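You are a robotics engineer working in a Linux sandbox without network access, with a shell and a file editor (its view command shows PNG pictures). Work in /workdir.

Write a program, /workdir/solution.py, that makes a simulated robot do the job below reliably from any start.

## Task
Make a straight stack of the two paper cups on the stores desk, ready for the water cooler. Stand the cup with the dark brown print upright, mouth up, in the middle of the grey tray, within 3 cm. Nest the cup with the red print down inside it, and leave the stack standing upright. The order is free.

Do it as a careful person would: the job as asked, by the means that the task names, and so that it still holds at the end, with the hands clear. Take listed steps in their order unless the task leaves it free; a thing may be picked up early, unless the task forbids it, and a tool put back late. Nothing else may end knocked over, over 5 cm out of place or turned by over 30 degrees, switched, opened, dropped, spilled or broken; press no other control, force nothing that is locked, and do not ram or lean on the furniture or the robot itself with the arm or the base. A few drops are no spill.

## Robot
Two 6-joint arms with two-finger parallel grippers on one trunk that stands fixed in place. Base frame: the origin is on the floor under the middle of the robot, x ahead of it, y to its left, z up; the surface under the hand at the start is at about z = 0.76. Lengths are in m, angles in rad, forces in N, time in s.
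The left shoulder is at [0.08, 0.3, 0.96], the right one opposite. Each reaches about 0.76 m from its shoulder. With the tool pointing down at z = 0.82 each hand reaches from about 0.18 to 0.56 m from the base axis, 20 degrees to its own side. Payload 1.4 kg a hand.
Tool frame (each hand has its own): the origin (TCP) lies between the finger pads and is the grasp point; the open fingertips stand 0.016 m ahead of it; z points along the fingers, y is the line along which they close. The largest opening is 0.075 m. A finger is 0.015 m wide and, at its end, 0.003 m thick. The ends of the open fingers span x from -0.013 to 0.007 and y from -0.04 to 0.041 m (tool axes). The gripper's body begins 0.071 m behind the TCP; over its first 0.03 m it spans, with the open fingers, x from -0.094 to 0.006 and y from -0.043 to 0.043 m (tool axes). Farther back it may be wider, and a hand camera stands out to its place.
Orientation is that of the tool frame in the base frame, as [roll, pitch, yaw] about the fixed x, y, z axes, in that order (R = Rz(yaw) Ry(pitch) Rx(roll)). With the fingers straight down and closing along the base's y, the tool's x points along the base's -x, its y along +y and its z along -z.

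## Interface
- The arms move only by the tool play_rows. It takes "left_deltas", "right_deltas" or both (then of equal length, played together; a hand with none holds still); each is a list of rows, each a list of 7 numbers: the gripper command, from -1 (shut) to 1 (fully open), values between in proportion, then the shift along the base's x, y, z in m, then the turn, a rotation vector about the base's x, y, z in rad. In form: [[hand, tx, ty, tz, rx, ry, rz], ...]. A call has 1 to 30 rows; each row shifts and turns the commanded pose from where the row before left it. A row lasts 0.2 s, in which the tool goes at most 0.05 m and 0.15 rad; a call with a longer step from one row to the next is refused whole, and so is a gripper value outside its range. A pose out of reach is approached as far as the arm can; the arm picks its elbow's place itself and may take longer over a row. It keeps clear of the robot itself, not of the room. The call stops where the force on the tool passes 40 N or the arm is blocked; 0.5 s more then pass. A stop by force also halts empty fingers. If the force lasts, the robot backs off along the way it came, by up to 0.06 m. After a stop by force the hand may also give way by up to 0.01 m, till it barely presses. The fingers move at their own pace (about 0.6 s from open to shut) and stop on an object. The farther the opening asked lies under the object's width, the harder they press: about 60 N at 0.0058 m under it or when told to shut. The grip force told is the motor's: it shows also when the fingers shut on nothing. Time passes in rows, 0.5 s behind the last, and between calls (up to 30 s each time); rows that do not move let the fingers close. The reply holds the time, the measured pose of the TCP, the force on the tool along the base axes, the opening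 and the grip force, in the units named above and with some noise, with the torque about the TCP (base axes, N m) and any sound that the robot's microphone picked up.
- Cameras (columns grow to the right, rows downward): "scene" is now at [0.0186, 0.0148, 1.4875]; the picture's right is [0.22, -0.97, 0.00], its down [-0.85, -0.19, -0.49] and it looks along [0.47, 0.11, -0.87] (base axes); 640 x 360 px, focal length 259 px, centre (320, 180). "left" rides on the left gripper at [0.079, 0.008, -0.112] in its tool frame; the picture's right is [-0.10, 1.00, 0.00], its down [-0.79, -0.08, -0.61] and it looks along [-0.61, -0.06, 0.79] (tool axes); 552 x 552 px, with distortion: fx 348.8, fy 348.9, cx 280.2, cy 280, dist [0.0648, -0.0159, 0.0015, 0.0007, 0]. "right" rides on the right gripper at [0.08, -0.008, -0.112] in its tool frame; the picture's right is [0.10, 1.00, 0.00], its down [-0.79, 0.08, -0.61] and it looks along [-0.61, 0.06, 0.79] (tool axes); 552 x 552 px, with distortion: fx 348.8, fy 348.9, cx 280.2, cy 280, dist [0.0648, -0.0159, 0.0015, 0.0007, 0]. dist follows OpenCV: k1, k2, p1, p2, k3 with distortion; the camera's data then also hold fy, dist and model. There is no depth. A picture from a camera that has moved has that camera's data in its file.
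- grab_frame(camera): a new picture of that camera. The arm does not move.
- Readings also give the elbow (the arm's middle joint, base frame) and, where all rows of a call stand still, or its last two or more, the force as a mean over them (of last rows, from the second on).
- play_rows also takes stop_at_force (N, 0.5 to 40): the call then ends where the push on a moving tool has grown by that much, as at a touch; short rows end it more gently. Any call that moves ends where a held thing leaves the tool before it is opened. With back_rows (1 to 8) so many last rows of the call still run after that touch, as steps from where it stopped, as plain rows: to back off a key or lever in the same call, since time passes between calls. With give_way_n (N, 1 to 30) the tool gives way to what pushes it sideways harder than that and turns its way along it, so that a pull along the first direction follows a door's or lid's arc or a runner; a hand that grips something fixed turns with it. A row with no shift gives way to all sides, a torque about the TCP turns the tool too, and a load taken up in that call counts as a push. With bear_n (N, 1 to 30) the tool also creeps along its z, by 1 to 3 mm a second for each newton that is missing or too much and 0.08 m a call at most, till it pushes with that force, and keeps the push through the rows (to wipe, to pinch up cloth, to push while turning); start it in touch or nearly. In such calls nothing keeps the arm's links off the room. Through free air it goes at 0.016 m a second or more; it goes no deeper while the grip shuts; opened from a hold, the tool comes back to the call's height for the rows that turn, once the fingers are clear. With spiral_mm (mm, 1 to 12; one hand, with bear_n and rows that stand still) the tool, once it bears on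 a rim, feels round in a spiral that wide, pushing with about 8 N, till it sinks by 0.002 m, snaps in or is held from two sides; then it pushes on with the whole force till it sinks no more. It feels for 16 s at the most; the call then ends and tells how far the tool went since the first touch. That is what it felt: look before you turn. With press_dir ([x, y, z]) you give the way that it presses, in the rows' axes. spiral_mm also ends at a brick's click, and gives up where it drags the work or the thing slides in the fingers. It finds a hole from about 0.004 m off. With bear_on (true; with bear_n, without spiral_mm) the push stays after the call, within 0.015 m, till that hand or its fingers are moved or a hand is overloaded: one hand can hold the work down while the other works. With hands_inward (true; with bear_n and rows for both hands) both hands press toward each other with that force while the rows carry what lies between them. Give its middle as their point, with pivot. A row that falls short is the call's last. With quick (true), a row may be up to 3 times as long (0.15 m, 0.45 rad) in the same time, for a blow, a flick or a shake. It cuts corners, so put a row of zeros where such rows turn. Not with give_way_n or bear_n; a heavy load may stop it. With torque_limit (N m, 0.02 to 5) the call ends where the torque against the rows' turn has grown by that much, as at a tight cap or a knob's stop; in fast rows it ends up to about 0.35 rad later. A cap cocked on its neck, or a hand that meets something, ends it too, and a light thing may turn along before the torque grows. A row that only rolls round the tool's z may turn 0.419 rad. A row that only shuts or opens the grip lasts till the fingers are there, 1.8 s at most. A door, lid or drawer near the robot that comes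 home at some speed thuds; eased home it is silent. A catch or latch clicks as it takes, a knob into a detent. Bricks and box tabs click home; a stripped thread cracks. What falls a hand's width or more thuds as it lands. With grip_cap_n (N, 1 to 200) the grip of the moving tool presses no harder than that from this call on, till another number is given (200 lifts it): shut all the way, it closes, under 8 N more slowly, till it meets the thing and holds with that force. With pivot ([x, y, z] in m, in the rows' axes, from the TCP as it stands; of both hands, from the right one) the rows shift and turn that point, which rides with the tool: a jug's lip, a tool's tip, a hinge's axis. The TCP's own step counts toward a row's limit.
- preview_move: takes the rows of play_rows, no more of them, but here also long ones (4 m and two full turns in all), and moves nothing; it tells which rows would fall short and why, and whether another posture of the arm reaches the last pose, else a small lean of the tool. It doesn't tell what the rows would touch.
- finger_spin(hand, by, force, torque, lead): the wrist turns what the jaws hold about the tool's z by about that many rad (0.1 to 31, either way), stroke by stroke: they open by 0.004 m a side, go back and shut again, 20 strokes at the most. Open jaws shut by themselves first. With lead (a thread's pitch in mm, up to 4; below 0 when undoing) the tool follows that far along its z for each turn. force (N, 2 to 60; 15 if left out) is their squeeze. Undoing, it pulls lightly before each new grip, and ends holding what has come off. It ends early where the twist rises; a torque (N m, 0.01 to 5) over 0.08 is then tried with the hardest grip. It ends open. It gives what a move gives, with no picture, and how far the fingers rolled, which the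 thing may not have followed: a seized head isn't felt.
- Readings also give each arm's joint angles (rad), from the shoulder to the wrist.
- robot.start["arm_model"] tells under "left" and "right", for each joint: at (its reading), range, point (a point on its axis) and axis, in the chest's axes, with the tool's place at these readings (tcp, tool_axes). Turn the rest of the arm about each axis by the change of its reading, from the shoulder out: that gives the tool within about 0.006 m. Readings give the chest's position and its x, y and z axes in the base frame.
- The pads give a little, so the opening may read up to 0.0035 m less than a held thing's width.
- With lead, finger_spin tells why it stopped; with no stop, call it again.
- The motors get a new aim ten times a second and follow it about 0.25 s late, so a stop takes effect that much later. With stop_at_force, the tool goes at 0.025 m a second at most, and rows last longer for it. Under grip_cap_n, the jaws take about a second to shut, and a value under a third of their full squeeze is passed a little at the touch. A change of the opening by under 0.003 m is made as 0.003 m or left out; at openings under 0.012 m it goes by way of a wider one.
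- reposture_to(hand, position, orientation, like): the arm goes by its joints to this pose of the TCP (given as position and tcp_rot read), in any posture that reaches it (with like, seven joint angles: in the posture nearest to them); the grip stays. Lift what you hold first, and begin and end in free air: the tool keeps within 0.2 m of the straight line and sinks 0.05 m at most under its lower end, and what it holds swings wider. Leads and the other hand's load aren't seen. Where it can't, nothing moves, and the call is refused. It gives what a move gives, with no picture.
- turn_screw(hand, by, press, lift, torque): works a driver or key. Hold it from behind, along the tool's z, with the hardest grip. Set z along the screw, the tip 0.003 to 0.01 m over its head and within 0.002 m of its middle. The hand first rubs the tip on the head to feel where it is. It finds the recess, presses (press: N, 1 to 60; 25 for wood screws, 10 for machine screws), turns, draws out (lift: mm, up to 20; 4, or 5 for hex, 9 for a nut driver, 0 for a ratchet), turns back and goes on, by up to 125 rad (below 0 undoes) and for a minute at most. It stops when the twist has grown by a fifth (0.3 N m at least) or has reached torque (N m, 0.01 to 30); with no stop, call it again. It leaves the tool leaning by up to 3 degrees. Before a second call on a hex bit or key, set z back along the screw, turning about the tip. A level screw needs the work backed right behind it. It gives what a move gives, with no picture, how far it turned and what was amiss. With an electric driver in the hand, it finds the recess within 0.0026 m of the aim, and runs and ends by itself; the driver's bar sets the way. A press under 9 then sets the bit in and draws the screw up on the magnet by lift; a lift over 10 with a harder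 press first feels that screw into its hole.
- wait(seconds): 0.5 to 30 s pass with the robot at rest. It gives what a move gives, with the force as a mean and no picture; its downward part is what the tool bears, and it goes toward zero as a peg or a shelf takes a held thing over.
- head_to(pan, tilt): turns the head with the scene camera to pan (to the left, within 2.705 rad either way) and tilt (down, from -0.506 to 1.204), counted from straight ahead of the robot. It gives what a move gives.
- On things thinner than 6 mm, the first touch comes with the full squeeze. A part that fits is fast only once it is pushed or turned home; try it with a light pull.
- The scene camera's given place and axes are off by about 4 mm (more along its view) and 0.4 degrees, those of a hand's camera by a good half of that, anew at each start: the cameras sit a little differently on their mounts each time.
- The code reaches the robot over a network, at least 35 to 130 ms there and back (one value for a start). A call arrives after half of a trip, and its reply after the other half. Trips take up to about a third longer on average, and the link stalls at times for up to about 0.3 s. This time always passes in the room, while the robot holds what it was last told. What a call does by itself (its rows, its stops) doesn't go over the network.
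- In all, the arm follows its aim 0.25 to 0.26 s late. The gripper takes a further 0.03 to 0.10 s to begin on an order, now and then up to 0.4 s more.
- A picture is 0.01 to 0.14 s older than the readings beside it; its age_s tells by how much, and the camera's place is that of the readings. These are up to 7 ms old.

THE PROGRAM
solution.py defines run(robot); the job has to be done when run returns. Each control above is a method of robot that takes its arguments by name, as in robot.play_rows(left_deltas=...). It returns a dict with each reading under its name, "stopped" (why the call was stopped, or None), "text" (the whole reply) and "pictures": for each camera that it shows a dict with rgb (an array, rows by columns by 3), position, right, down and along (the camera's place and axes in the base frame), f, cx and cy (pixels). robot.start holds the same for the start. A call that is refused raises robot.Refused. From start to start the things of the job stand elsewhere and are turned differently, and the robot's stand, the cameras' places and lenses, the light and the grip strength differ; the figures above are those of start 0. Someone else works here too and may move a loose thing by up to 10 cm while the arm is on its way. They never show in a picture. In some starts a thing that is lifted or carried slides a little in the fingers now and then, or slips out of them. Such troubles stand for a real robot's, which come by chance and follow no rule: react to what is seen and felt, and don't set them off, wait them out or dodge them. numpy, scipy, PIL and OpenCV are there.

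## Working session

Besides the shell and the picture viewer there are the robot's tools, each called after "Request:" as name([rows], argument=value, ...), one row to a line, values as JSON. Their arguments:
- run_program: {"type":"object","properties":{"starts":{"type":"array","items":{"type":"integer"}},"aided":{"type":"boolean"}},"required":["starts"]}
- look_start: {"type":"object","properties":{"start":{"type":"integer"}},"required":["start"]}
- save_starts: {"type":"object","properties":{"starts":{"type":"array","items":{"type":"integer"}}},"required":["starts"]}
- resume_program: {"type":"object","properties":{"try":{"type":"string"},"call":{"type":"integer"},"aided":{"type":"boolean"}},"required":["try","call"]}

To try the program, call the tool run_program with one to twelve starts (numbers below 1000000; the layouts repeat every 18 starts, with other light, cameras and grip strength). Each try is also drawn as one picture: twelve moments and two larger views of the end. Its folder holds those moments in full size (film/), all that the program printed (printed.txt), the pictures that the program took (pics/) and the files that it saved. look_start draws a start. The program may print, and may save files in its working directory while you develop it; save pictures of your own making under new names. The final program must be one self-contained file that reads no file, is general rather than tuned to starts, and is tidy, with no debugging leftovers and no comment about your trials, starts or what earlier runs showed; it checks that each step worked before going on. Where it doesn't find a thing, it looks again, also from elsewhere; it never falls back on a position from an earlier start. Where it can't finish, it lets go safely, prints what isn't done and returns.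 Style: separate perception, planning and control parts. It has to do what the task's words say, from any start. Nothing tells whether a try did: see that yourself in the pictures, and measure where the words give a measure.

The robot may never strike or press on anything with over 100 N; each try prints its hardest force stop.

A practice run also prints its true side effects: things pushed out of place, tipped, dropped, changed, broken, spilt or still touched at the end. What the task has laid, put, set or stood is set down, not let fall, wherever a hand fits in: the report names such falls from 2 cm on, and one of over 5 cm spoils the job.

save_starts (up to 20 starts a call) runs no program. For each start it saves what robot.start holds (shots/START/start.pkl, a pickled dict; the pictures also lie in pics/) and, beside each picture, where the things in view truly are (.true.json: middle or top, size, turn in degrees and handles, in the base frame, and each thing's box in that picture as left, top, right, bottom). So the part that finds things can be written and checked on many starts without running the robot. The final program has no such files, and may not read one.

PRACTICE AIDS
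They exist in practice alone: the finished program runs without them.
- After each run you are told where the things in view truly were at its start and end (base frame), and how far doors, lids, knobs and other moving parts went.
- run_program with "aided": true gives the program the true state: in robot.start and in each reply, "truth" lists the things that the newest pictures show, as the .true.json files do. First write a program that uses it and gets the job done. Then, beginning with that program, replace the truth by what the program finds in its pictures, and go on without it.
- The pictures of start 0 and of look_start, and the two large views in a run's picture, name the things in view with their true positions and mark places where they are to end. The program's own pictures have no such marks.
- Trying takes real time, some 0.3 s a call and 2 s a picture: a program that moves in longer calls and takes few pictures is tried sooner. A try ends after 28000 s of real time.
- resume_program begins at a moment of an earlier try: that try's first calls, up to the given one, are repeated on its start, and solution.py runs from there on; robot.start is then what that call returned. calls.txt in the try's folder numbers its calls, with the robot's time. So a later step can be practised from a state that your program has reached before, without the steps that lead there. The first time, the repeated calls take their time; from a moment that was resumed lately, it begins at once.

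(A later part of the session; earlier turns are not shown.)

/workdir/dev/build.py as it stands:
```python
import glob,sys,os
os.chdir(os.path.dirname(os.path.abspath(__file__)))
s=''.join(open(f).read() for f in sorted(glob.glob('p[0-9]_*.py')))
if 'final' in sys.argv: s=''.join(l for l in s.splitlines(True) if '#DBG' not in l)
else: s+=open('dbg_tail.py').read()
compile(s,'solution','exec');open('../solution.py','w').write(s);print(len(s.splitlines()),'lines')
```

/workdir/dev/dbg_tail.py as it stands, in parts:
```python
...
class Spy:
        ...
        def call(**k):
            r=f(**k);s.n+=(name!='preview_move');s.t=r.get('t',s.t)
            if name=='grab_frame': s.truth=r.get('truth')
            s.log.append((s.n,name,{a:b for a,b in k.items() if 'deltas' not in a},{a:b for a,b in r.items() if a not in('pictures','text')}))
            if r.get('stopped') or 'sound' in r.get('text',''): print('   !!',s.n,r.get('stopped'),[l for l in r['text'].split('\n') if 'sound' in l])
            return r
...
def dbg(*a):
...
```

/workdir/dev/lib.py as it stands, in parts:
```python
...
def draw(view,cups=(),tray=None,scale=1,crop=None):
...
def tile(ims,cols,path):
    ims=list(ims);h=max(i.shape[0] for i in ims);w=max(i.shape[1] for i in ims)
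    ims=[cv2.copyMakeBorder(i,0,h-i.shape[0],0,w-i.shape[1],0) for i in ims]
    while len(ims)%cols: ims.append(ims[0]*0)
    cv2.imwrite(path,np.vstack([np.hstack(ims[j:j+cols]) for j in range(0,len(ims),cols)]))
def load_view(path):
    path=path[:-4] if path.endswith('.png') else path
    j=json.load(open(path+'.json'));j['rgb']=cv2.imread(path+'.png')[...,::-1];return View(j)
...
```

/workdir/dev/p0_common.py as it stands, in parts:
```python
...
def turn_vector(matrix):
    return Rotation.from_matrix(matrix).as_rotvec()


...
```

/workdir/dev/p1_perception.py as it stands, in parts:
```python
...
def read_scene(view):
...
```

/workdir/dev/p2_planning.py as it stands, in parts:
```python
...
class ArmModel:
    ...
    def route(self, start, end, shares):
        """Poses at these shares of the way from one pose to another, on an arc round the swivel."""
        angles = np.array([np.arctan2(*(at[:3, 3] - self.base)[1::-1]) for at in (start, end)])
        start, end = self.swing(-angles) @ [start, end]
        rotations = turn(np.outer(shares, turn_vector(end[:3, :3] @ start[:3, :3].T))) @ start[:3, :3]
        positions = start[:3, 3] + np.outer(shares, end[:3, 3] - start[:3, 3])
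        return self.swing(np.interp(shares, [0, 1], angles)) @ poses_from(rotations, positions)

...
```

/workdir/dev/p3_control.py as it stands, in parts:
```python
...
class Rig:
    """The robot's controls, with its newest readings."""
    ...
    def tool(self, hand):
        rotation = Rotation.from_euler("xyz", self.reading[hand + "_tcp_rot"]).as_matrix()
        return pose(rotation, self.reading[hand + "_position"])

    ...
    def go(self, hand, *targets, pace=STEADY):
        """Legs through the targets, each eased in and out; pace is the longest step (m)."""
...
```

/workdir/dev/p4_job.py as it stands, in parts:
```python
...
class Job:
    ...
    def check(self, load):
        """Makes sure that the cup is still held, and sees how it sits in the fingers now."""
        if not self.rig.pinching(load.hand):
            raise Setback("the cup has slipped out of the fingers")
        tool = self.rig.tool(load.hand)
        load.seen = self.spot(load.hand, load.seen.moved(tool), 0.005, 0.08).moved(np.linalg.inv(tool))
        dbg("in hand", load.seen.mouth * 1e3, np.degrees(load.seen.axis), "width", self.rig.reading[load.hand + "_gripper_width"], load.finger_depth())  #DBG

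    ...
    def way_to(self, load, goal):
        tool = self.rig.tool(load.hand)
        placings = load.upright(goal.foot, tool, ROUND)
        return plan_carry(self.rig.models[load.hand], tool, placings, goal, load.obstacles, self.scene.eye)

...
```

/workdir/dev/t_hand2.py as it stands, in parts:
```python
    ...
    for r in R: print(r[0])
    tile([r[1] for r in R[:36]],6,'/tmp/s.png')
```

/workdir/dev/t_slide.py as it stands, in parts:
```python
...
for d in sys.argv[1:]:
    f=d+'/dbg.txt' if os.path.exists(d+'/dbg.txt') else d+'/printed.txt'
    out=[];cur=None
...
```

```bash
cd /workdir/dev; cat > dbg_drop.py <<'E'


# practice only: lose the cup once, somewhere along a carry
_reach=Rig.reach
_carry=Job.carry
DROP={}
def carry_with_drop(self,load,goal):
    if not DROP:
        seed=int(abs(hash(tuple(np.round(self.rig.robot.start['left_joint angles']+self.rig.robot.start['right_position'],4))))%2**31)
        rng=np.random.default_rng(seed)
        DROP.update(which=rng.choice(['tray','cup']),share=rng.uniform(0.5,2.0),done=False)
    if DROP['done'] or goal.kind!=DROP['which']: return _carry(self,load,goal)
    DROP['done']=True
    rig,hand=self.rig,load.hand
    way=self.way_to(load,goal);share=DROP['share']
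    if share>1: rig.go(hand,way[0]);share-=1;end=way[1]
    else: end=way[0]
    poses=rig.models[hand].route(rig.tool(hand),end,np.linspace(0,min(1,share+0.15),12))
    turns=turn_vector(poses[1:,:3,:3]@poses[:-1,:3,:3].transpose(0,2,1))
    steps=np.column_stack([np.diff(poses[:,:3,3],axis=0),turns])
    rows=[[-1.0 if i<8 else -0.75,*map(float,s)] for i,s in enumerate(steps)]+[[-0.75,0,0,0,0,0,0]]*2+[[-1.0,0,0,0,0,0,0]]*4
    rig.call('play_rows',**{hand+'_deltas':rows})
    dbg('DROPPED',DROP,rig.reading['stopped'],rig.reading[hand+'_gripper_width']);print('dropped',DROP,rig.reading['stopped'],rig.reading[hand+'_gripper_width'])
    self.check(load)
    return _carry(self,load,goal)
Job.carry=carry_with_drop
E
sed -i "s/^else: s+=open('dbg_tail.py').read()/else: s+=open('dbg_tail.py').read()+''.join(open(f'dbg_{a}.py').read() for a in sys.argv[1:])/" build.py; python3 build.py drop
```

```text
1359 lines
```

Request:
run_program(starts=[112,113,114,115,117,118,119,120], aided=true)

```text
start 112: the program ran to its end; ended at 139 s after 78 calls; force stops 0; side effects: paper cup tipped; picture: runs/008_start112/film.png
truly, at the start (base frame, m): paper cup middle [0.65, 0.155, 0.816], turned -118.0 degrees; count parts tray top [0.599, -0.065, 0.764], turned 144.0 degrees; paper cup middle [0.395, -0.153, 0.816], turned -164.0 degrees; ink pad middle [0.485, 0.35, 0.766], turned -90.0 degrees; count sheet middle [0.485, -0.4, 0.76], its own corners [[0.371, -0.341, 0.76], [0.391, -0.488, 0.76], [0.599, -0.459, 0.76], [0.579, -0.312, 0.761]], 100% lying open; stores desk cards drawer middle [0.399, 0.212, 0.647], slid to 0.0 (shut 0.0, open 0.288); received stamp middle [0.665, 0.28, 0.795], turned -90.0 degrees; issued stamp middle [0.665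, 0.4, 0.795], turned -90.0 degrees; stores desk pens drawer middle [0.399, -0.508, 0.647], slid to 0.0 (shut 0.0, open 0.288); parts tray middle [0.599, -0.065, 0.785], turned 144.0 degrees; pen middle [0.773, -0.2, 0.765], turned -70.0 degrees; clipboard middle [0.515, -0.7, 0.769], turned -100.0 degrees
truly, at the end (base frame, m): paper cup middle [0.603, -0.063, 0.82], turned -111.0 degrees; count parts tray top [0.599, -0.065, 0.764], turned 144.0 degrees; paper cup middle [0.441, -0.154, 0.797], turned 118.0 degrees; stores desk pens drawer middle [0.399, -0.508, 0.647], slid to 0.0 (shut 0.0, open 0.288); count sheet middle [0.485, -0.4, 0.76], its own corners [[0.371, -0.341, 0.76], [0.391, -0.488, 0.76], [0.599, -0.459, 0.76], [0.579, -0.312, 0.761]], 100% lying open; clipboard middle [0.515, -0.7, 0.769], turned -100.0 degrees
truly, parts that move: stores desk cards drawer slides from 0 (shut) to 288 (open) mm: 0 at the start, 0 to 0 on the way, 0 at the end; stores desk pens drawer slides from 0 (shut) to 288 (open) mm: 0 at the start, 0 to 0 on the way, 0 at the end
dropped {'which': np.str_('cup'), 'share': 1.5429991682869941, 'done': True} None 0.0
Looking again, since the cup has slipped out of the fingers.
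Looking again, since no hand can get at the red cup.
Looking again, since no hand can get at the red cup.
Looking again, since no hand can get at the red cup.
Looking again, since no hand can get at the red cup.
Looking again, since no hand can get at the red cup.
Looking again, since no hand can get at the red cup.
Looking again, since no hand can get at the red cup.
Looking again, since no hand can get at the red cup.
Looking again, since no hand can get at the red cup.
Looking again, since no hand can get at the red cup.
Looking again, since no hand can get at the red cup.
Not done: the brown cup stands in the tray, but the red cup is not seen nested in it.

start 113: the program ran to its end; ended at 260 s after 184 calls; force stops 0; side effects: none; picture: runs/008_start113/film.png
truly, at the start (base frame, m): paper cup middle [0.341, 0.271, 0.816], turned -118.0 degrees; count parts tray top [0.5, 0.146, 0.764], turned 91.0 degrees; paper cup middle [0.356, -0.122, 0.816], turned 60.0 degrees; paper cup top [0.341, 0.271, 0.765], turned -118.0 degrees; count sheet middle [0.485, -0.35, 0.76], its own corners [[0.371, -0.291, 0.76], [0.391, -0.438, 0.76], [0.599, -0.409, 0.76], [0.579, -0.262, 0.761]], 100% lying open; ink pad middle [0.485, 0.4, 0.766], turned -90.0 degrees; parts tray middle [0.5, 0.146, 0.785], turned 91.0 degrees; stores desk cards drawer middle [0.399, 0.262, 0.647], slid to 0.0 (shut 0.0, open 0.288); received stamp middle [0.665, 0.33, 0.795], turned -90.0 degrees; stores desk pens drawer middle [0.399, -0.458, 0.647], slid to 0.0 (shut 0.0, open 0.288); marker pen middle [0.765, -0.318, 0.769], turned -100.0 degrees; pen middle [0.705, -0.088, 0.765], turned -70.0 degrees; clipboard middle [0.515, -0.65, 0.769], turned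 -100.0 degrees
truly, at the end (base frame, m): paper cup middle [0.524, 0.151, 0.82], turned -105.0 degrees; paper cup middle [0.524, 0.151, 0.849], turned -99.0 degrees; paper cup top [0.524, 0.151, 0.769], turned -105.0 degrees; ink pad middle [0.485, 0.4, 0.766], turned -90.0 degrees; stores desk pens drawer middle [0.399, -0.458, 0.647], slid to 0.0 (shut 0.0, open 0.288); clipboard middle [0.515, -0.65, 0.769], turned -100.0 degrees; count sheet middle [0.485, -0.35, 0.76], its own corners [[0.371, -0.291, 0.76], [0.391, -0.438, 0.76], [0.599, -0.409, 0.76], [0.579, -0.262, 0.761]], 100% lying open
truly, parts that move: stores desk cards drawer slides from 0 (shut) to 288 (open) mm: 0 at the start, 0 to 0 on the way, 0 at the end; stores desk pens drawer slides from 0 (shut) to 288 (open) mm: 0 at the start, 0 to 0 on the way, 0 at the end
dropped {'which': np.str_('cup'), 'share': 1.709169008348648, 'done': True} None 0.0
Looking again, since the cup has slipped out of the fingers.
Looking again, since the fingers do not get to the rim.
Looking again, since the brown cup is not where it was.
Done: the stack stands 4 mm from the middle of the tray, the red rim 28 mm above the brown one.

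start 114: the program ran to its end; ended at 133 s after 83 calls; force stops 0; side effects: none; picture: runs/008_start114/film.png
truly, at the start (base frame, m): paper cup middle [0.339, 0.124, 0.816], turned -23.0 degrees; count parts tray top [0.554, 0.076, 0.764], turned -146.0 degrees; paper cup middle [0.367, -0.248, 0.816], turned -49.0 degrees; ink pad middle [0.535, 0.35, 0.766], turned -90.0 degrees; stores desk cards drawer middle [0.449, 0.212, 0.647], slid to 0.0 (shut 0.0, open 0.288); count sheet middle [0.535, -0.4, 0.76], its own corners [[0.421, -0.341, 0.76], [0.441, -0.488, 0.76], [0.649, -0.459, 0.76], [0.629, -0.312, 0.761]], 100% lying open; parts tray middle [0.554, 0.076, 0.785], turned -146.0 degrees; received stamp middle [0.715, 0.28, 0.795], turned -90.0 degrees; issued stamp middle [0.715, 0.4, 0.795], turned -90.0 degrees; stores desk pens drawer middle [0.449, -0.508, 0.647], slid to 0.0 (shut 0.0, open 0.288); pen middle [0.665, -0.2, 0.765], turned -70.0 degrees
truly, at the end (base frame, m): paper cup middle [0.554, 0.075, 0.82], turned -25.0 degrees; paper cup middle [0.554, 0.075, 0.85], turned -34.0 degrees; stores desk pens drawer middle [0.449, -0.508, 0.647], slid to 0.0 (shut 0.0, open 0.288); count sheet middle [0.535, -0.4, 0.76], its own corners [[0.421, -0.341, 0.76], [0.441, -0.488, 0.76], [0.649, -0.459, 0.76], [0.629, -0.312, 0.761]], 100% lying open
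truly, parts that move: stores desk cards drawer slides from 0 (shut) to 288 (open) mm: 0 at the start, 0 to 0 on the way, 0 at the end; stores desk pens drawer slides from 0 (shut) to 288 (open) mm: 0 at the start, 0 to 0 on the way, 0 at the end
dropped {'which': np.str_('cup'), 'share': 1.5014930993343234, 'done': True} None 0.0
Looking again, since the cup has slipped out of the fingers.
Done: the stack stands 2 mm from the middle of the tray, the red rim 28 mm above the brown one.

start 115: the program ran to its end; ended at 96 s after 46 calls; force stops 0; side effects: paper cup tipped; paper cup was dropped, not set down; paper cup was let fall 8 cm into its place; picture: runs/008_start115/film.png
truly, at the start (base frame, m): paper cup middle [0.502, 0.163, 0.816], turned 47.0 degrees; count parts tray top [0.571, -0.024, 0.764], turned 20.0 degrees; paper cup middle [0.39, -0.203, 0.816], turned 7.0 degrees; paper cup top [0.502, 0.163, 0.765], turned 47.0 degrees; pen middle [0.521, -0.334, 0.765], turned -115.0 degrees; marker pen middle [0.401, -0.54, 0.769], turned -145.0 degrees; count sheet middle [0.166, -0.378, 0.76], its own corners [[0.127, -0.256, 0.76], [0.038, -0.374, 0.76], [0.206, -0.501, 0.76], [0.295, -0.382, 0.761]], 100% lying open; stores desk cards drawer middle [0.538, 0.115, 0.647], slid to 0.0 (shut 0.0, open 0.288); parts tray middle [0.571, -0.024, 0.785], turned 20.0 degrees; ink pad middle [0.697, 0.152, 0.766], turned -135.0 degrees
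truly, at the end (base frame, m): paper cup middle [0.603, -0.01, 0.819], turned 69.0 degrees; count parts tray top [0.571, -0.024, 0.764], turned 20.0 degrees; paper cup middle [0.39, -0.203, 0.816], turned 7.0 degrees; paper cup top [0.581, 0.028, 0.791], turned 69.0 degrees; clipboard middle [-0.025, -0.612, 0.769], turned -145.0 degrees; count sheet middle [0.166, -0.378, 0.76], its own corners [[0.127, -0.256, 0.76], [0.038, -0.374, 0.76], [0.206, -0.501, 0.76], [0.295, -0.382, 0.761]], 100% lying open; marker pen middle [0.401, -0.54, 0.769], turned -145.0 degrees
truly, parts that move: stores desk cards drawer slides from 0 (shut) to 288 (open) mm: 0 at the start, 0 to 0 on the way, 0 at the end
dropped {'which': np.str_('tray'), 'share': 1.9935368783657317, 'done': True} None 0.0
Looking again, since the cup has slipped out of the fingers.
Looking again, since no hand can get at the brown cup.
Looking again, since no hand can get at the brown cup.
Looking again, since no hand can get at the brown cup.
Looking again, since no hand can get at the brown cup.
Looking again, since no hand can get at the brown cup.
Looking again, since no hand can get at the brown cup.
Looking again, since no hand can get at the brown cup.
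Looking again, since no hand can get at the brown cup.
Looking again, since no hand can get at the brown cup.
Looking again, since no hand can get at the brown cup.
Looking again, since no hand can get at the brown cup.
Looking again, since no hand can get at the brown cup.
Not done: the brown cup does not stand in the middle of the tray with the red one in it.

start 117: the program ran to its end; ended at 129 s after 72 calls; force stops 0; side effects: paper cup tipped; paper cup is still touched; picture: runs/008_start117/film.png
truly, at the start (base frame, m): paper cup middle [0.448, 0.219, 0.816], turned -114.0 degrees; count parts tray top [0.394, 0.018, 0.764], turned 105.0 degrees; paper cup middle [0.329, -0.179, 0.816], turned -59.0 degrees; count sheet middle [0.485, -0.35, 0.76], its own corners [[0.371, -0.291, 0.76], [0.391, -0.438, 0.76], [0.599, -0.409, 0.76], [0.579, -0.262, 0.761]], 100% lying open; ink pad middle [0.485, 0.4, 0.766], turned -90.0 degrees; stores desk cards drawer middle [0.399, 0.262, 0.647], slid to 0.0 (shut 0.0, open 0.288); stores desk pens drawer middle [0.399, -0.458, 0.647], slid to 0.0 (shut 0.0, open 0.288); received stamp middle [0.665, 0.33, 0.795], turned -90.0 degrees; pen middle [0.624, -0.15, 0.765], turned -70.0 degrees; parts tray middle [0.394, 0.018, 0.785], turned 105.0 degrees; marker pen middle [0.684, -0.38, 0.769], turned -100.0 degrees; clipboard middle [0.515, -0.65, 0.769], turned -100.0 degrees
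truly, at the end (base frame, m): paper cup middle [0.394, 0.024, 0.82], turned -114.0 degrees; count parts tray top [0.394, 0.018, 0.764], turned 104.0 degrees; paper cup middle [0.231, -0.136, 0.794], turned 42.0 degrees; paper cup top [0.394, 0.024, 0.769], turned -114.0 degrees; ink pad middle [0.485, 0.4, 0.766], turned -90.0 degrees; clipboard middle [0.515, -0.65, 0.769], turned -100.0 degrees; stores desk pens drawer middle [0.399, -0.458, 0.647], slid to 0.0 (shut 0.0, open 0.288); count sheet middle [0.485, -0.35, 0.76], its own corners [[0.371, -0.291, 0.76], [0.391, -0.438, 0.76], [0.599, -0.409, 0.76], [0.579, -0.262, 0.761]], 100% lying open
truly, parts that move: stores desk cards drawer slides from 0 (shut) to 288 (open) mm: 0 at the start, 0 to 0 on the way, 0 at the end; stores desk pens drawer slides from 0 (shut) to 288 (open) mm: 0 at the start, 0 to 0 on the way, 0 at the end
dropped {'which': np.str_('cup'), 'share': 1.7566144946898024, 'done': True} None 0.0
Looking again, since the cup has slipped out of the fingers.
Looking again, since no hand can get at the red cup.
Looking again, since no hand can get at the red cup.
Looking again, since no hand can get at the red cup.
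Looking again, since no hand can get at the red cup.
Looking again, since no hand can get at the red cup.
Looking again, since no hand can get at the red cup.
Looking again, since no hand can get at the red cup.
Looking again, since no hand can get at the red cup.
Looking again, since no hand can get at the red cup.
Looking again, since no hand can get at the red cup.
Looking again, since no hand can get at the red cup.
Not done: the brown cup stands in the tray, but the red cup is not seen nested in it.

start 118: the program ran to its end; ended at 124 s after 100 calls; force stops 0; side effects: none; picture: runs/008_start118/film.png
truly, at the start (base frame, m): paper cup middle [0.486, 0.016, 0.816], turned -62.0 degrees; count parts tray top [0.46, -0.289, 0.764], turned 115.0 degrees; paper cup middle [0.268, -0.404, 0.816], turned 95.0 degrees; parts tray middle [0.46, -0.289, 0.785], turned 115.0 degrees; pen middle [0.396, -0.537, 0.765], turned -115.0 degrees; stores desk cards drawer middle [0.503, -0.062, 0.647], slid to 0.0 (shut 0.0, open 0.288); received stamp middle [0.739, -0.202, 0.795], turned -135.0 degrees; count sheet middle [0.131, -0.555, 0.76], its own corners [[0.091, -0.433, 0.76], [0.002, -0.551, 0.76], [0.17, -0.677, 0.76], [0.259, -0.559, 0.761]], 100% lying open; ink pad middle [0.661, -0.025, 0.766], turned -135.0 degrees
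truly, at the end (base frame, m): paper cup middle [0.458, -0.284, 0.82], turned -65.0 degrees; paper cup middle [0.457, -0.284, 0.849], turned 111.0 degrees; count sheet middle [0.131, -0.555, 0.76], its own corners [[0.091, -0.433, 0.76], [0.002, -0.551, 0.76], [0.17, -0.677, 0.76], [0.259, -0.559, 0.761]], 100% lying open; marker pen middle [0.276, -0.742, 0.769], turned -145.0 degrees; pen middle [0.396, -0.537, 0.765], turned -115.0 degrees; right safety gear cupboard door middle [0.358, 0.906, 0.92], turned to 0.0 degrees (shut 0.0, open 105.0); clipboard middle [-0.06, -0.788, 0.769], turned -145.0 degrees
truly, parts that move: stores desk cards drawer slides from 0 (shut) to 288 (open) mm: 0 at the start, 0 to 0 on the way, 0 at the end; right safety gear cupboard door turns from 0 (shut) to 105 (open) degrees: 0 at the start, 0 to 0 on the way, 0 at the end
dropped {'which': np.str_('cup'), 'share': 1.0105441037325746, 'done': True} None 0.0
Looking again, since the cup has slipped out of the fingers.
Done: the stack stands 4 mm from the middle of the tray, the red rim 30 mm above the brown one.

start 119: the program ran to its end; ended at 140 s after 93 calls; force stops 0; side effects: none; picture: runs/008_start119/film.png
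truly, at the start (base frame, m): paper cup middle [0.285, 0.185, 0.816], turned -70.0 degrees; count parts tray top [0.537, 0.126, 0.764], turned 177.0 degrees; paper cup middle [0.518, -0.177, 0.816], turned -154.0 degrees; count sheet middle [0.485, -0.35, 0.76], its own corners [[0.371, -0.291, 0.76], [0.391, -0.438, 0.76], [0.599, -0.409, 0.76], [0.579, -0.262, 0.761]], 100% lying open; ink pad middle [0.485, 0.4, 0.766], turned -90.0 degrees; stores desk cards drawer middle [0.399, 0.262, 0.647], slid to 0.0 (shut 0.0, open 0.288); parts tray middle [0.537, 0.126, 0.785], turned 177.0 degrees; stores desk pens drawer middle [0.399, -0.458, 0.647], slid to 0.0 (shut 0.0, open 0.288); received stamp middle [0.665, 0.33, 0.795], turned -90.0 degrees; pen middle [0.641, -0.15, 0.765], turned -70.0 degrees; marker pen middle [0.701, -0.38, 0.769], turned -100.0 degrees; clipboard middle [0.515, -0.65, 0.769], turned -100.0 degrees
truly, at the end (base frame, m): paper cup middle [0.543, 0.127, 0.82], turned -54.0 degrees; count parts tray top [0.537, 0.126, 0.764], turned 177.0 degrees; paper cup middle [0.543, 0.127, 0.848], turned -151.0 degrees; ink pad middle [0.485, 0.4, 0.766], turned -90.0 degrees; clipboard middle [0.515, -0.65, 0.769], turned -100.0 degrees; stores desk pens drawer middle [0.399, -0.458, 0.647], slid to 0.0 (shut 0.0, open 0.288); count sheet middle [0.485, -0.35, 0.76], its own corners [[0.371, -0.291, 0.76], [0.391, -0.438, 0.76], [0.599, -0.409, 0.76], [0.579, -0.262, 0.761]], 100% lying open
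truly, parts that move: stores desk cards drawer slides from 0 (shut) to 288 (open) mm: 0 at the start, 0 to 0 on the way, 0 at the end; stores desk pens drawer slides from 0 (shut) to 288 (open) mm: 0 at the start, 0 to 0 on the way, 0 at the end
Looking again, since the cup is not where it was.
dropped {'which': np.str_('tray'), 'share': 1.0107616903414245, 'done': True} None 0.0
Looking again, since the cup has slipped out of the fingers.
Done: the stack stands 7 mm from the middle of the tray, the red rim 28 mm above the brown one.

start 120: the program ran to its end; ended at 129 s after 79 calls; force stops 0; side effects: none; picture: runs/008_start120/film.png
truly, at the start (base frame, m): paper cup middle [0.514, 0.269, 0.816], turned 57.0 degrees; count parts tray top [0.532, 0.046, 0.764], turned 13.0 degrees; paper cup middle [0.486, -0.113, 0.816], turned -162.0 degrees; count sheet middle [0.485, -0.35, 0.76], its own corners [[0.371, -0.291, 0.76], [0.391, -0.438, 0.76], [0.599, -0.409, 0.76], [0.579, -0.262, 0.761]], 100% lying open; ink pad middle [0.485, 0.4, 0.766], turned -90.0 degrees; stores desk cards drawer middle [0.399, 0.262, 0.647], slid to 0.0 (shut 0.0, open 0.288); stores desk pens drawer middle [0.399, -0.458, 0.647], slid to 0.0 (shut 0.0, open 0.288); received stamp middle [0.665, 0.33, 0.795], turned -90.0 degrees; parts tray middle [0.532, 0.046, 0.785], turned 13.0 degrees; pen middle [0.733, -0.15, 0.765], turned -70.0 degrees; clipboard middle [0.515, -0.65, 0.769], turned -100.0 degrees; marker pen middle [0.793, -0.38, 0.769], turned -100.0 degrees
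truly, at the end (base frame, m): paper cup middle [0.53, 0.046, 0.82], turned 80.0 degrees; count parts tray top [0.532, 0.046, 0.764], turned 13.0 degrees; paper cup middle [0.531, 0.046, 0.85], turned -169.0 degrees; paper cup top [0.53, 0.046, 0.769], turned 80.0 degrees; clipboard middle [0.515, -0.65, 0.769], turned -100.0 degrees; ink pad middle [0.485, 0.4, 0.766], turned -90.0 degrees; stores desk pens drawer middle [0.399, -0.458, 0.647], slid to 0.0 (shut 0.0, open 0.288)
truly, parts that move: stores desk cards drawer slides from 0 (shut) to 288 (open) mm: 0 at the start, 0 to 0 on the way, 0 at the end; stores desk pens drawer slides from 0 (shut) to 288 (open) mm: 0 at the start, 0 to 0 on the way, 0 at the end
dropped {'which': np.str_('tray'), 'share': 1.0552729546042607, 'done': True} None 0.0
Looking again, since the cup has slipped out of the fingers.
Done: the stack stands 0 mm from the middle of the tray, the red rim 30 mm above the brown one.
```

```bash
cd /workdir/dev; cat > /tmp/v.py <<'E'
import sys;sys.path.insert(0,'/workdir/dev')
from lib import *
ims=[]
for k in (112,113,114,115,117,118,119,120):
    d=f'/workdir/runs/008_start{k}'
    L=open(d+'/dbg.txt').read().split('\n')
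    i=[j for j,l in enumerate(L) if 'DROPPED' in l][0]
    l=[l for l in L[i:] if 'survey' in l][0];n=int(l.split()[0]);print(k,l[:300]);print('    ',[l for l in L[i:] if ' plan ' in l][:3])
    fs=sorted(glob.glob(d+'/pics/*_scene.png'))
    f=min(fs,key=lambda f:abs(int(os.path.basename(f)[:3])-n-0.6))
    v=load_view(f);sc=read_scene(v)
    im=draw(v,[c for c in (sc.brown,sc.red) if c],sc.tray,scale=2,crop=((sc.red.middle+sc.brown.middle)/2,200));cv2.putText(im,str(k),(5,20),0,0.7,(255,255,255),2);ims.append(im)
tile(ims,4,'/tmp/s.png')
E
OMP_NUM_THREADS=1 python3 /tmp/v.py; grep -v "in hand\|scene tray" ../runs/008_start113/dbg.txt | sed -n '/DROPPED/,$p' | cut -c1-250
```

```text
112  56  89.2 survey [tray [597.8 -59.4] q0.66] [brown [604.7 -57.5 820. ] ax[0. 0.] t0 q0.86 ERR[1.7 5.5 0. ] t0] [red [ 416.4 -147.5  824.5] ax[48.  20.1] t115 q0.87 ERR[-24.6   6.5  27.5] t82] 0
     []
113  52  83.5 survey [tray [497.6 144.2] q0.73] [brown [503.  144.7 820. ] ax[0. 0.] t0 q0.84 ERR[-1.  -0.3  0. ] t0] [red [472.2 -57.4 824.6] ax[-29.5  46.8] t105 q0.85 ERR[-19.8  -1.4  27.6] t82] 0
     [' 52  83.5 plan red to cup [503.  144.7 792. ] right 65 -1 2.101', ' 75 117.8 plan red to cup [525.6 152.6 792. ] right 70 1 3.532', '122 175.6 plan brown to tray [518.8 153.2 764. ] left 35 1 0.08369']
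114  48  85.0 survey [tray [556.5  78.6] q0.66] [brown [557.3  77.5 820. ] ax[0. 0.] t0 q0.80 ERR[4.3 2.5 0. ] t0] [red [ 493.9 -113.8  816. ] ax[0. 0.] t0 q0.79 ERR[3.9 3.2 0. ] t0] 0
     [' 48  85.0 plan red to cup [557.3  77.5 792. ] left 55 1 0.5448']
115  22  46.2 survey [tray [569.1 -18.6] q0.60] [brown [597.6  -1.5 826.8] ax[-22.7  41.5] t124 q0.89 ERR[-5.4  8.5  7.8] t58] [red [ 389.6 -196.2  816. ] ax[0. 0.] t0 q0.84 ERR[-0.4  6.8 -0. ] t0] 0
     []
117  50  80.0 survey [tray [384.9  22.2] q0.77] [brown [386.7  27.9 820. ] ax[0. 0.] t0 q0.78 ERR[-7.3  3.9  0. ] t0] [red [ 213.3 -123.1  820.9] ax[-49.9  28.1] t92 q0.91 ERR[-17.7  12.9  26.9] t97] 0
     []
118  53  78.5 survey [tray [ 455.2 -296.7] q0.68] [brown [ 450.8 -290.9  820. ] ax[0. 0.] t0 q0.85 ERR[-5.2 -6.9  0. ] t0] [red [ 284.9 -405.   816. ] ax[0. 0.] t0 q0.88 ERR[-6.1 -8.   0. ] t0] 0
     [' 53  78.5 plan red to cup [ 450.8 -290.9  792. ] right 45 -1 0.2942']
119  23  50.6 survey [tray [539.9 129.3] q0.81] [brown [351.9 107.4 816. ] ax[0. 0.] t0 q0.68 ERR[4.9 3.4 0. ] t0] [red [ 521.6 -171.7  816. ] ax[0. 0.] t0 q0.83 ERR[3.6 5.3 0. ] t0] 0
     [' 23  50.6 plan brown to tray [539.9 129.3 764. ] left 30 1 0.1532', ' 56  90.3 plan red to cup [540.7 127.2 792. ] right 65 -1 1.427']
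120  22  43.9 survey [tray [532.1  44.3] q0.84] [brown [527.8 230.3 816. ] ax[0. 0.] t0 q0.81 ERR[ 2.8 -1.7  0. ] t0] [red [ 487.8 -114.1  816. ] ax[0. 0.] t0 q0.85 ERR[ 1.8 -1.1  0. ] t0] 0
     [' 22  43.9 plan brown to tray [532.1  44.3 764. ] left 35 1 0.2249', ' 50  84.2 plan red to cup [530.5  43.3 792. ] right 55 -1 0.5553']
 48  75.7 DROPPED {'which': np.str_('cup'), 'share': 1.709169008348648, 'done': True} None 0
 49  76.7 SETBACK the cup has slipped out of the fingers
 52  83.5 survey [tray [497.6 144.2] q0.73] [brown [503.  144.7 820. ] ax[0. 0.] t0 q0.84 ERR[-1.  -0.3  0. ] t0] [red [472.2 -57.4 824.6] ax[-29.5  46.8] t105 q0.85 ERR[-19.8  -1.4  27.6] t82] 0
 52  83.5 plan red to cup [503.  144.7 792. ] right 65 -1 2.101
 55  94.6 hand [red [470.2 -54.9 805.3] ax[-20.3  51.4] t105 q0.73 ERR[-21.8   1.1   8.3] t82] moved [ -2.    2.5 -19.4] [10.  3.]
 58  97.1 hand [red [475.1 -55.1 807.7] ax[-19.4  51.6] t106 q0.76 ERR[-16.9   0.9  10.7] t82] moved [ 4.9 -0.2  2.4] [5. 4.]
 61 100.1 hand [red [475.2 -65.1 803.4] ax[-21.1  51. ] t106 q0.88 ERR[-17.8  -5.1   6.4] t83] moved [  0.1 -10.   -4.3] [8. 1.]
 61 100.1 miss [ -4.3 -19.1  -0.8]
 63 101.6 hand [red [475.6 -80.  803.2] ax[-23.4  50.3] t104 q0.87 ERR[-15.4  -5.    6.2] t83] moved [  0.4 -14.8  -0.2] [6. 1.]
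 63 101.6 miss [ -2.7 -16.9   1.4]
 66 103.7 hand [red [482.  -92.5 801.8] ax[-24.7  49.9] t104 q0.80 ERR[-7.   2.5  4.8] t83] moved [  6.4 -12.5  -1.4] [3. 1.]
 66 103.7 miss [ 4.2 -8.8  2.2]
 69 105.9 hand [red [ 485.6 -105.1  804.5] ax[-27.3  48.2] t105 q0.78 ERR[-3.4 -3.1  7.5] t83] moved [  3.6 -12.7   2.7] [9. 2.]
 69 105.9 miss [  0.2 -12.7   1.5]
 71 108.4 SETBACK the fingers do not get to the rim
 75 117.8 survey [tray [519.  152.7] q0.72] [brown [525.6 152.6 820. ] ax[0. 0.] t0 q0.84 ERR[-0.4 -0.4  0. ] t0] [red [ 488.  -103.3  797.3] ax[ 42.  -38.1] t82 q0.94 ERR[-1.  -1.3  0.3] t83] 0
 75 117.8 plan red to cup [525.6 152.6 792. ] right 70 1 3.532
 77 126.6 hand [red [ 488.6 -104.4  804.5] ax[ 41.3 -39.2] t83 q0.97 ERR[-0.4 -2.4  7.5] t83] moved [ 0.6 -1.1  7.2] [47. 47.]
 80 129.1 hand [red [ 486.1 -103.5  807. ] ax[ 41.6 -38.9] t84 q0.98 ERR[-2.9 -1.5 10. ] t83] moved [-2.6  0.9  2.5] [43. 42.]
 82 130.9 hand [red [ 484.9 -103.   806.7] ax[ 41.8 -38.7] t84 q0.99 ERR[-4.1 -1.   9.7] t83] moved [-1.2  0.5 -0.3] [48. 48.]
 82 130.9 miss [-0.4  0.2 -0.6]
 85 136.9 hand [red [488.4 -97.7 961.2] ax[ 42.8 -37.6] t84 q0.99 ERR[-3.6 -0.7 10.2] t83] moved [ 3.9  4.2 -0.9] [46. 46.]
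 87 142.2 hand [red [529.4 155.2 967.3] ax[-1.8 -4. ] t4 q0.99 ERR[-10.6   2.2  14.3] t3] moved [ 2.1  7.  -0.9] [38. 37.]
 88 142.2 scene held [red [527.  147.7 967.2] ax[-3.5 -2.8] t4 q0.67 ERR[-13.   -5.3  14.2] t3] moved [-2.4 -7.4 -0. ]
 88 142.2 scene brown [brown [525.6 152.5 820. ] ax[0. 0.] t0 q0.85 ERR[-0.4 -0.5  0. ] t0]
 88 142.2 off [  4.8  -2.  119.4] tilt 4.491
 91 144.8 hand [red [528.4 162.  951.3] ax[ 1.4 -1.8] t2 q0.99 ERR[-9.6  2.  14.3] t1] moved [0.1 0.  0.4] [33. 33.]
 92 144.8 scene held [red [524.6 154.8 951.1] ax[-0.3 -0.5] t1 q0.64 ERR[-13.4  -5.2  14.1] t1] moved [-1.5  0.2 -0. ]
 92 144.8 scene brown [brown [525.5 152.5 820. ] ax[0. 0.] t0 q0.85 ERR[-0.5 -0.5  0. ] t0]
 92 144.8 off [ -0.6   2.8 103.1] tilt 0.6117
 95 148.3 hand [red [529.1 160.  895.9] ax[ 1.6 -1.4] t2 q0.91 ERR[-7.9  1.  13.9] t2] moved [-0.  -0.3 -0.2] [28. 28.]
 96 148.3 scene held [red [524.7 154.5 895.8] ax[-0.1 -0.2] t0 q0.60 ERR[-12.3  -4.5  13.8] t2] moved [-0.6  1.7 -0. ]
 96 148.3 scene brown [brown [530.5 155.7 820. ] ax[0. 0.] t0 q0.80 ERR[-1.5 -0.3 -1. ] t1]
 96 148.3 off [-5.7 -1.  47.7] tilt 0.2133
 99 150.3 hand [red [536.4 161.3 897.7] ax[ 1.6 -1.4] t2 q0.96 ERR[-7.6  1.3 14.7] t2] moved [ 0.1  0.3 -0.2] [29. 29.]
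100 150.3 scene held [red [531.6 155.9 897.5] ax[-0.1 -0.1] t0 q0.63 ERR[-13.4  -5.1  14.5] t2] moved [-0.4  0.1 -0. ]
100 150.3 scene brown [brown [537.1 158.7 820. ] ax[0. 0.] t0 q0.82 ERR[-1.9 -0.3  0. ] t0]
103 152.4 hand [red [537.7 162.  952.5] ax[ 1.7 -1.3] t2 q0.99 ERR[-8.3  1.  14.5] t2] moved [ 0.  -0.   0.3] [35. 35.]
105 156.0 hand [red [458.6 -61.1 953.9] ax[ 1.7 -0.9] t2 q0.99 ERR[-6.4 -1.1 10.9] t2] moved [ 0.4  0.9 -0.2] [36. 36.]
106 156.0 scene held [red [455.4 -59.6 953.6] ax[0.4 0.4] t1 q0.82 ERR[-9.6  0.4 10.6] t2] moved [ 1.6  6.9 -0.1]
106 156.0 off [  5.1  10.  137.6] tilt 0.5557
109 160.5 hand [red [453.  -72.9 838.9] ax[ 1.2 -1.7] t2 q0.99 ERR[-7.   0.1  9.9] t1] moved [ 0.   0.3 -0. ] [30. 30.]
110 160.5 scene held [red [452.7 -72.4 838.6] ax[-0.2 -0.3] t0 q0.85 ERR[-7.3  0.6  9.6] t1] moved [ 2.9 -1.   0. ]
110 160.5 off [ 2.9 -2.1 22.6] tilt 0.4023
112 162.8 feel 3.1 23.36 [0.5, -0.3, 1.8]
113 163.6 feel 2.6 20.76 [-2.1, -0.7, 3.6]
114 164.4 feel 0.8 19.96 [-2.9, -2.1, 2.8]
115 164.4 released (not yet) [red [450.8 -66.5 825.5] ax[-0.1 -0.8] t1 q0.99 ERR[-8.2  1.5  8.5] t1] 0 [([0.539, 0.163, 0.82], 0), ([0.459, -0.068, 0.817], 1)]
117 165.7 released [([0.539, 0.163, 0.82], 0), ([0.458, -0.068, 0.816], 0)]
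119 168.3 SETBACK the brown cup is not where it was
122 175.6 survey [tray [518.8 153.2] q0.72] [brown [538.5 162.6 820. ] ax[0. 0.] t0 q0.87 ERR[-0.5 -0.4  0. ] t0] [red [457.  -68.3 816. ] ax[0. 0.] t0 q0.86 ERR[-1.  -0.3  0. ] t0] 0
122 175.6 plan brown to tray [518.8 153.2 764. ] left 35 1 0.08369
124 184.5 hand [brown [540.  160.4 821. ] ax[-0.9 -0.5] t1 q0.88 ERR[ 1.  -2.6  1. ] t0] moved [ 1.4 -2.1  1. ] [48. 49.]
126 185.5 hand [brown [540.1 160.5 820.8] ax[-1.  -0.4] t1 q0.90 ERR[ 1.1 -2.5  0.8] t0] moved [ 0.1  0.1 -0.2] [46. 47.]
128 187.2 hand [brown [539.8 160.6 820.8] ax[-0.8 -0.4] t1 q0.91 ERR[ 0.8 -2.4  0.8] t0] moved [-0.3  0.1 -0.1] [37. 37.]
128 187.2 miss [-0.9  0.5  0.8]
132 193.9 hand [brown [550.1 156.  905. ] ax[ 1.1 -1.7] t2 q0.92 ERR[ 2.1 -3.  -1. ] t2] moved [ 8.1 -5.3 -1.2] [45. 15.]
134 195.3 hand [brown [522.8 153.6 911.9] ax[-1.5 -0.8] t2 q0.92 ERR[ 1.8 -4.4 -1.1] t1] moved [ 0.2 -0.1 -0. ] [43. 43.]
135 195.3 scene held [brown [521.5 157.4 911.1] ax[-1.1  0.5] t1 q0.87 ERR[ 0.5 -0.6 -1.9] t1] moved [-0.   1.8  0.1]
135 195.3 off [ 3.7  4.4 91.1] tilt 1.204
138 199.2 hand [brown [517.3 148.3 842.5] ax[-0.1 -1.4] t1 q0.93 ERR[ 1.3 -3.7 -1.5] t0] moved [-0.5 -1.2  0.1] [38. 38.]
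139 199.2 scene held [brown [517.  151.9 841.8] ax[ 0.3 -0.1] t0 q0.85 ERR[ 1.  -0.1 -2.2] t0] moved [ 1.  -0.1  0.1]
139 199.2 off [-2.2 -0.7 21.8] tilt 0.3567
141 201.7 feel 3 4.952 [0.4, 0.8, 1.2]
142 202.5 feel 4.2 0.7517 [2.5, 0.0, 1.1]
143 203.3 feel 1.4 -0.6483 [0.3, 0.4, 1.6]
144 203.3 released (not yet) [brown [520.2 150.7 817.8] ax[-0.  -0.1] t0 q0.93 ERR[ 0.2 -1.3 -2.2] t0] 0 [([0.52, 0.152, 0.82], 0), ([0.458, -0.068, 0.816], 0)]
146 204.6 released [([0.521, 0.151, 0.82], 0), ([0.458, -0.068, 0.816], 0)]
150 213.5 survey [tray [518.8 152.5] q0.73] [brown [520.2 150.5 820. ] ax[0. 0.] t0 q0.86 ERR[-0.8 -0.5  0. ] t0] [red [457.  -68.3 816. ] ax[0. 0.] t0 q0.86 ERR[-1.  -0.3  0. ] t0] 0
150 213.5 plan red to cup [520.2 150.5 792. ] left 40 1 0.1774
153 224.5 hand [red [457.7 -71.4 819.7] ax[-0.1  0.2] t0 q0.92 ERR[-0.3 -3.4  3.7] t0] moved [ 0.6 -3.   3.7] [52. 52.]
156 227.0 hand [red [457.8 -71.9 820.4] ax[-0.3  0. ] t0 q0.93 ERR[-0.2 -3.9  4.4] t0] moved [ 0.1 -0.5  0.7] [44. 45.]
159 229.9 hand [red [459.4 -70.9 816.7] ax[ 1.  -1.1] t2 q0.95 ERR[ 1.4 -2.9  0.7] t0] moved [ 1.6  0.9 -3.7] [34. 31.]
159 229.9 miss [ 2.7 -1.6 -2.9]
161 230.9 hand [red [459.8 -71.2 817.3] ax[ 0.9 -1. ] t1 q0.94 ERR[ 1.8 -3.2  1.3] t0] moved [ 0.4 -0.3  0.6] [36. 36.]
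161 230.9 miss [ 0.3 -0.   1.8]
164 236.9 hand [red [467.9 -71.7 949.8] ax[ 2.8 -3.2] t4 q0.96 ERR[ 1.9 -2.7  1.8] t3] moved [ 7.7 -2.5 -0.3] [50. 50.]
166 240.3 hand [red [523.7 147.6 953.4] ax[ 1.5 -1.4] t2 q0.96 ERR[ 2.7 -1.4 -0.6] t1] moved [0.6 0.6 0. ] [48. 48.]
167 240.3 scene held [red [522.2 148.6 952.4] ax[ 1.2 -0.5] t1 q0.94 ERR[ 1.2 -0.4 -1.6] t1] moved [ 1.2 -1.9  0.1]
167 240.3 scene brown [brown [519.7 150.5 820. ] ax[0. 0.] t0 q0.88 ERR[-1.3 -0.5  0. ] t0]
167 240.3 off [  1.3  -1.4 104.4] tilt 1.339
170 243.7 hand [red [520.6 150.6 898.3] ax[ 0.2 -0.8] t1 q0.93 ERR[ 1.6 -1.4 -0.7] t1] moved [-0.6  0.4  0.1] [29. 29.]
171 243.7 scene held [red [519.6 151.7 897.2] ax[-0.1  0.1] t0 q0.92 ERR[ 0.6 -0.3 -1.8] t1] moved [0.5 0.1 0. ]
171 243.7 scene brown [brown [519.6 150.5 820. ] ax[0. 0.] t0 q0.67 ERR[-1.4 -0.5 -0. ] t0]
171 243.7 off [ 0.1  1.2 49.2] tilt 0.1148
173 246.8 feel 4.2 8.391 [1.7, -0.4, 2.2]
174 247.6 feel 2.7 5.691 [0.4, 0.5, 2.4]
175 248.4 feel 3.6 2.091 [-0.8, -0.2, 2.6]
176 249.2 feel 1 1.091 [0.4, -1.2, 2.4]
177 249.2 released (not yet) [red [522.8 150.7 847.7] ax[-1.   0.2] t1 q0.93 ERR[ 0.8 -0.3 -2.3] t2] 0 [([0.523, 0.151, 0.821], 1), ([0.522, 0.151, 0.85], 2)]
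179 250.2 released [([0.524, 0.151, 0.82], 0), ([0.524, 0.151, 0.849], 0)]
184 259.5 rise 0.028
184 259.5 survey [tray [518.7 153.1] q0.70] [brown [522.  150.5 820. ] ax[0. 0.] t0 q0.88 ERR[-2.  -0.5  0. ] t0] [red [522.  150.5 848. ] ax[0. 0.] t0 q0.00 ERR[-2.  -0.5 -1. ] t0] 0.028
```

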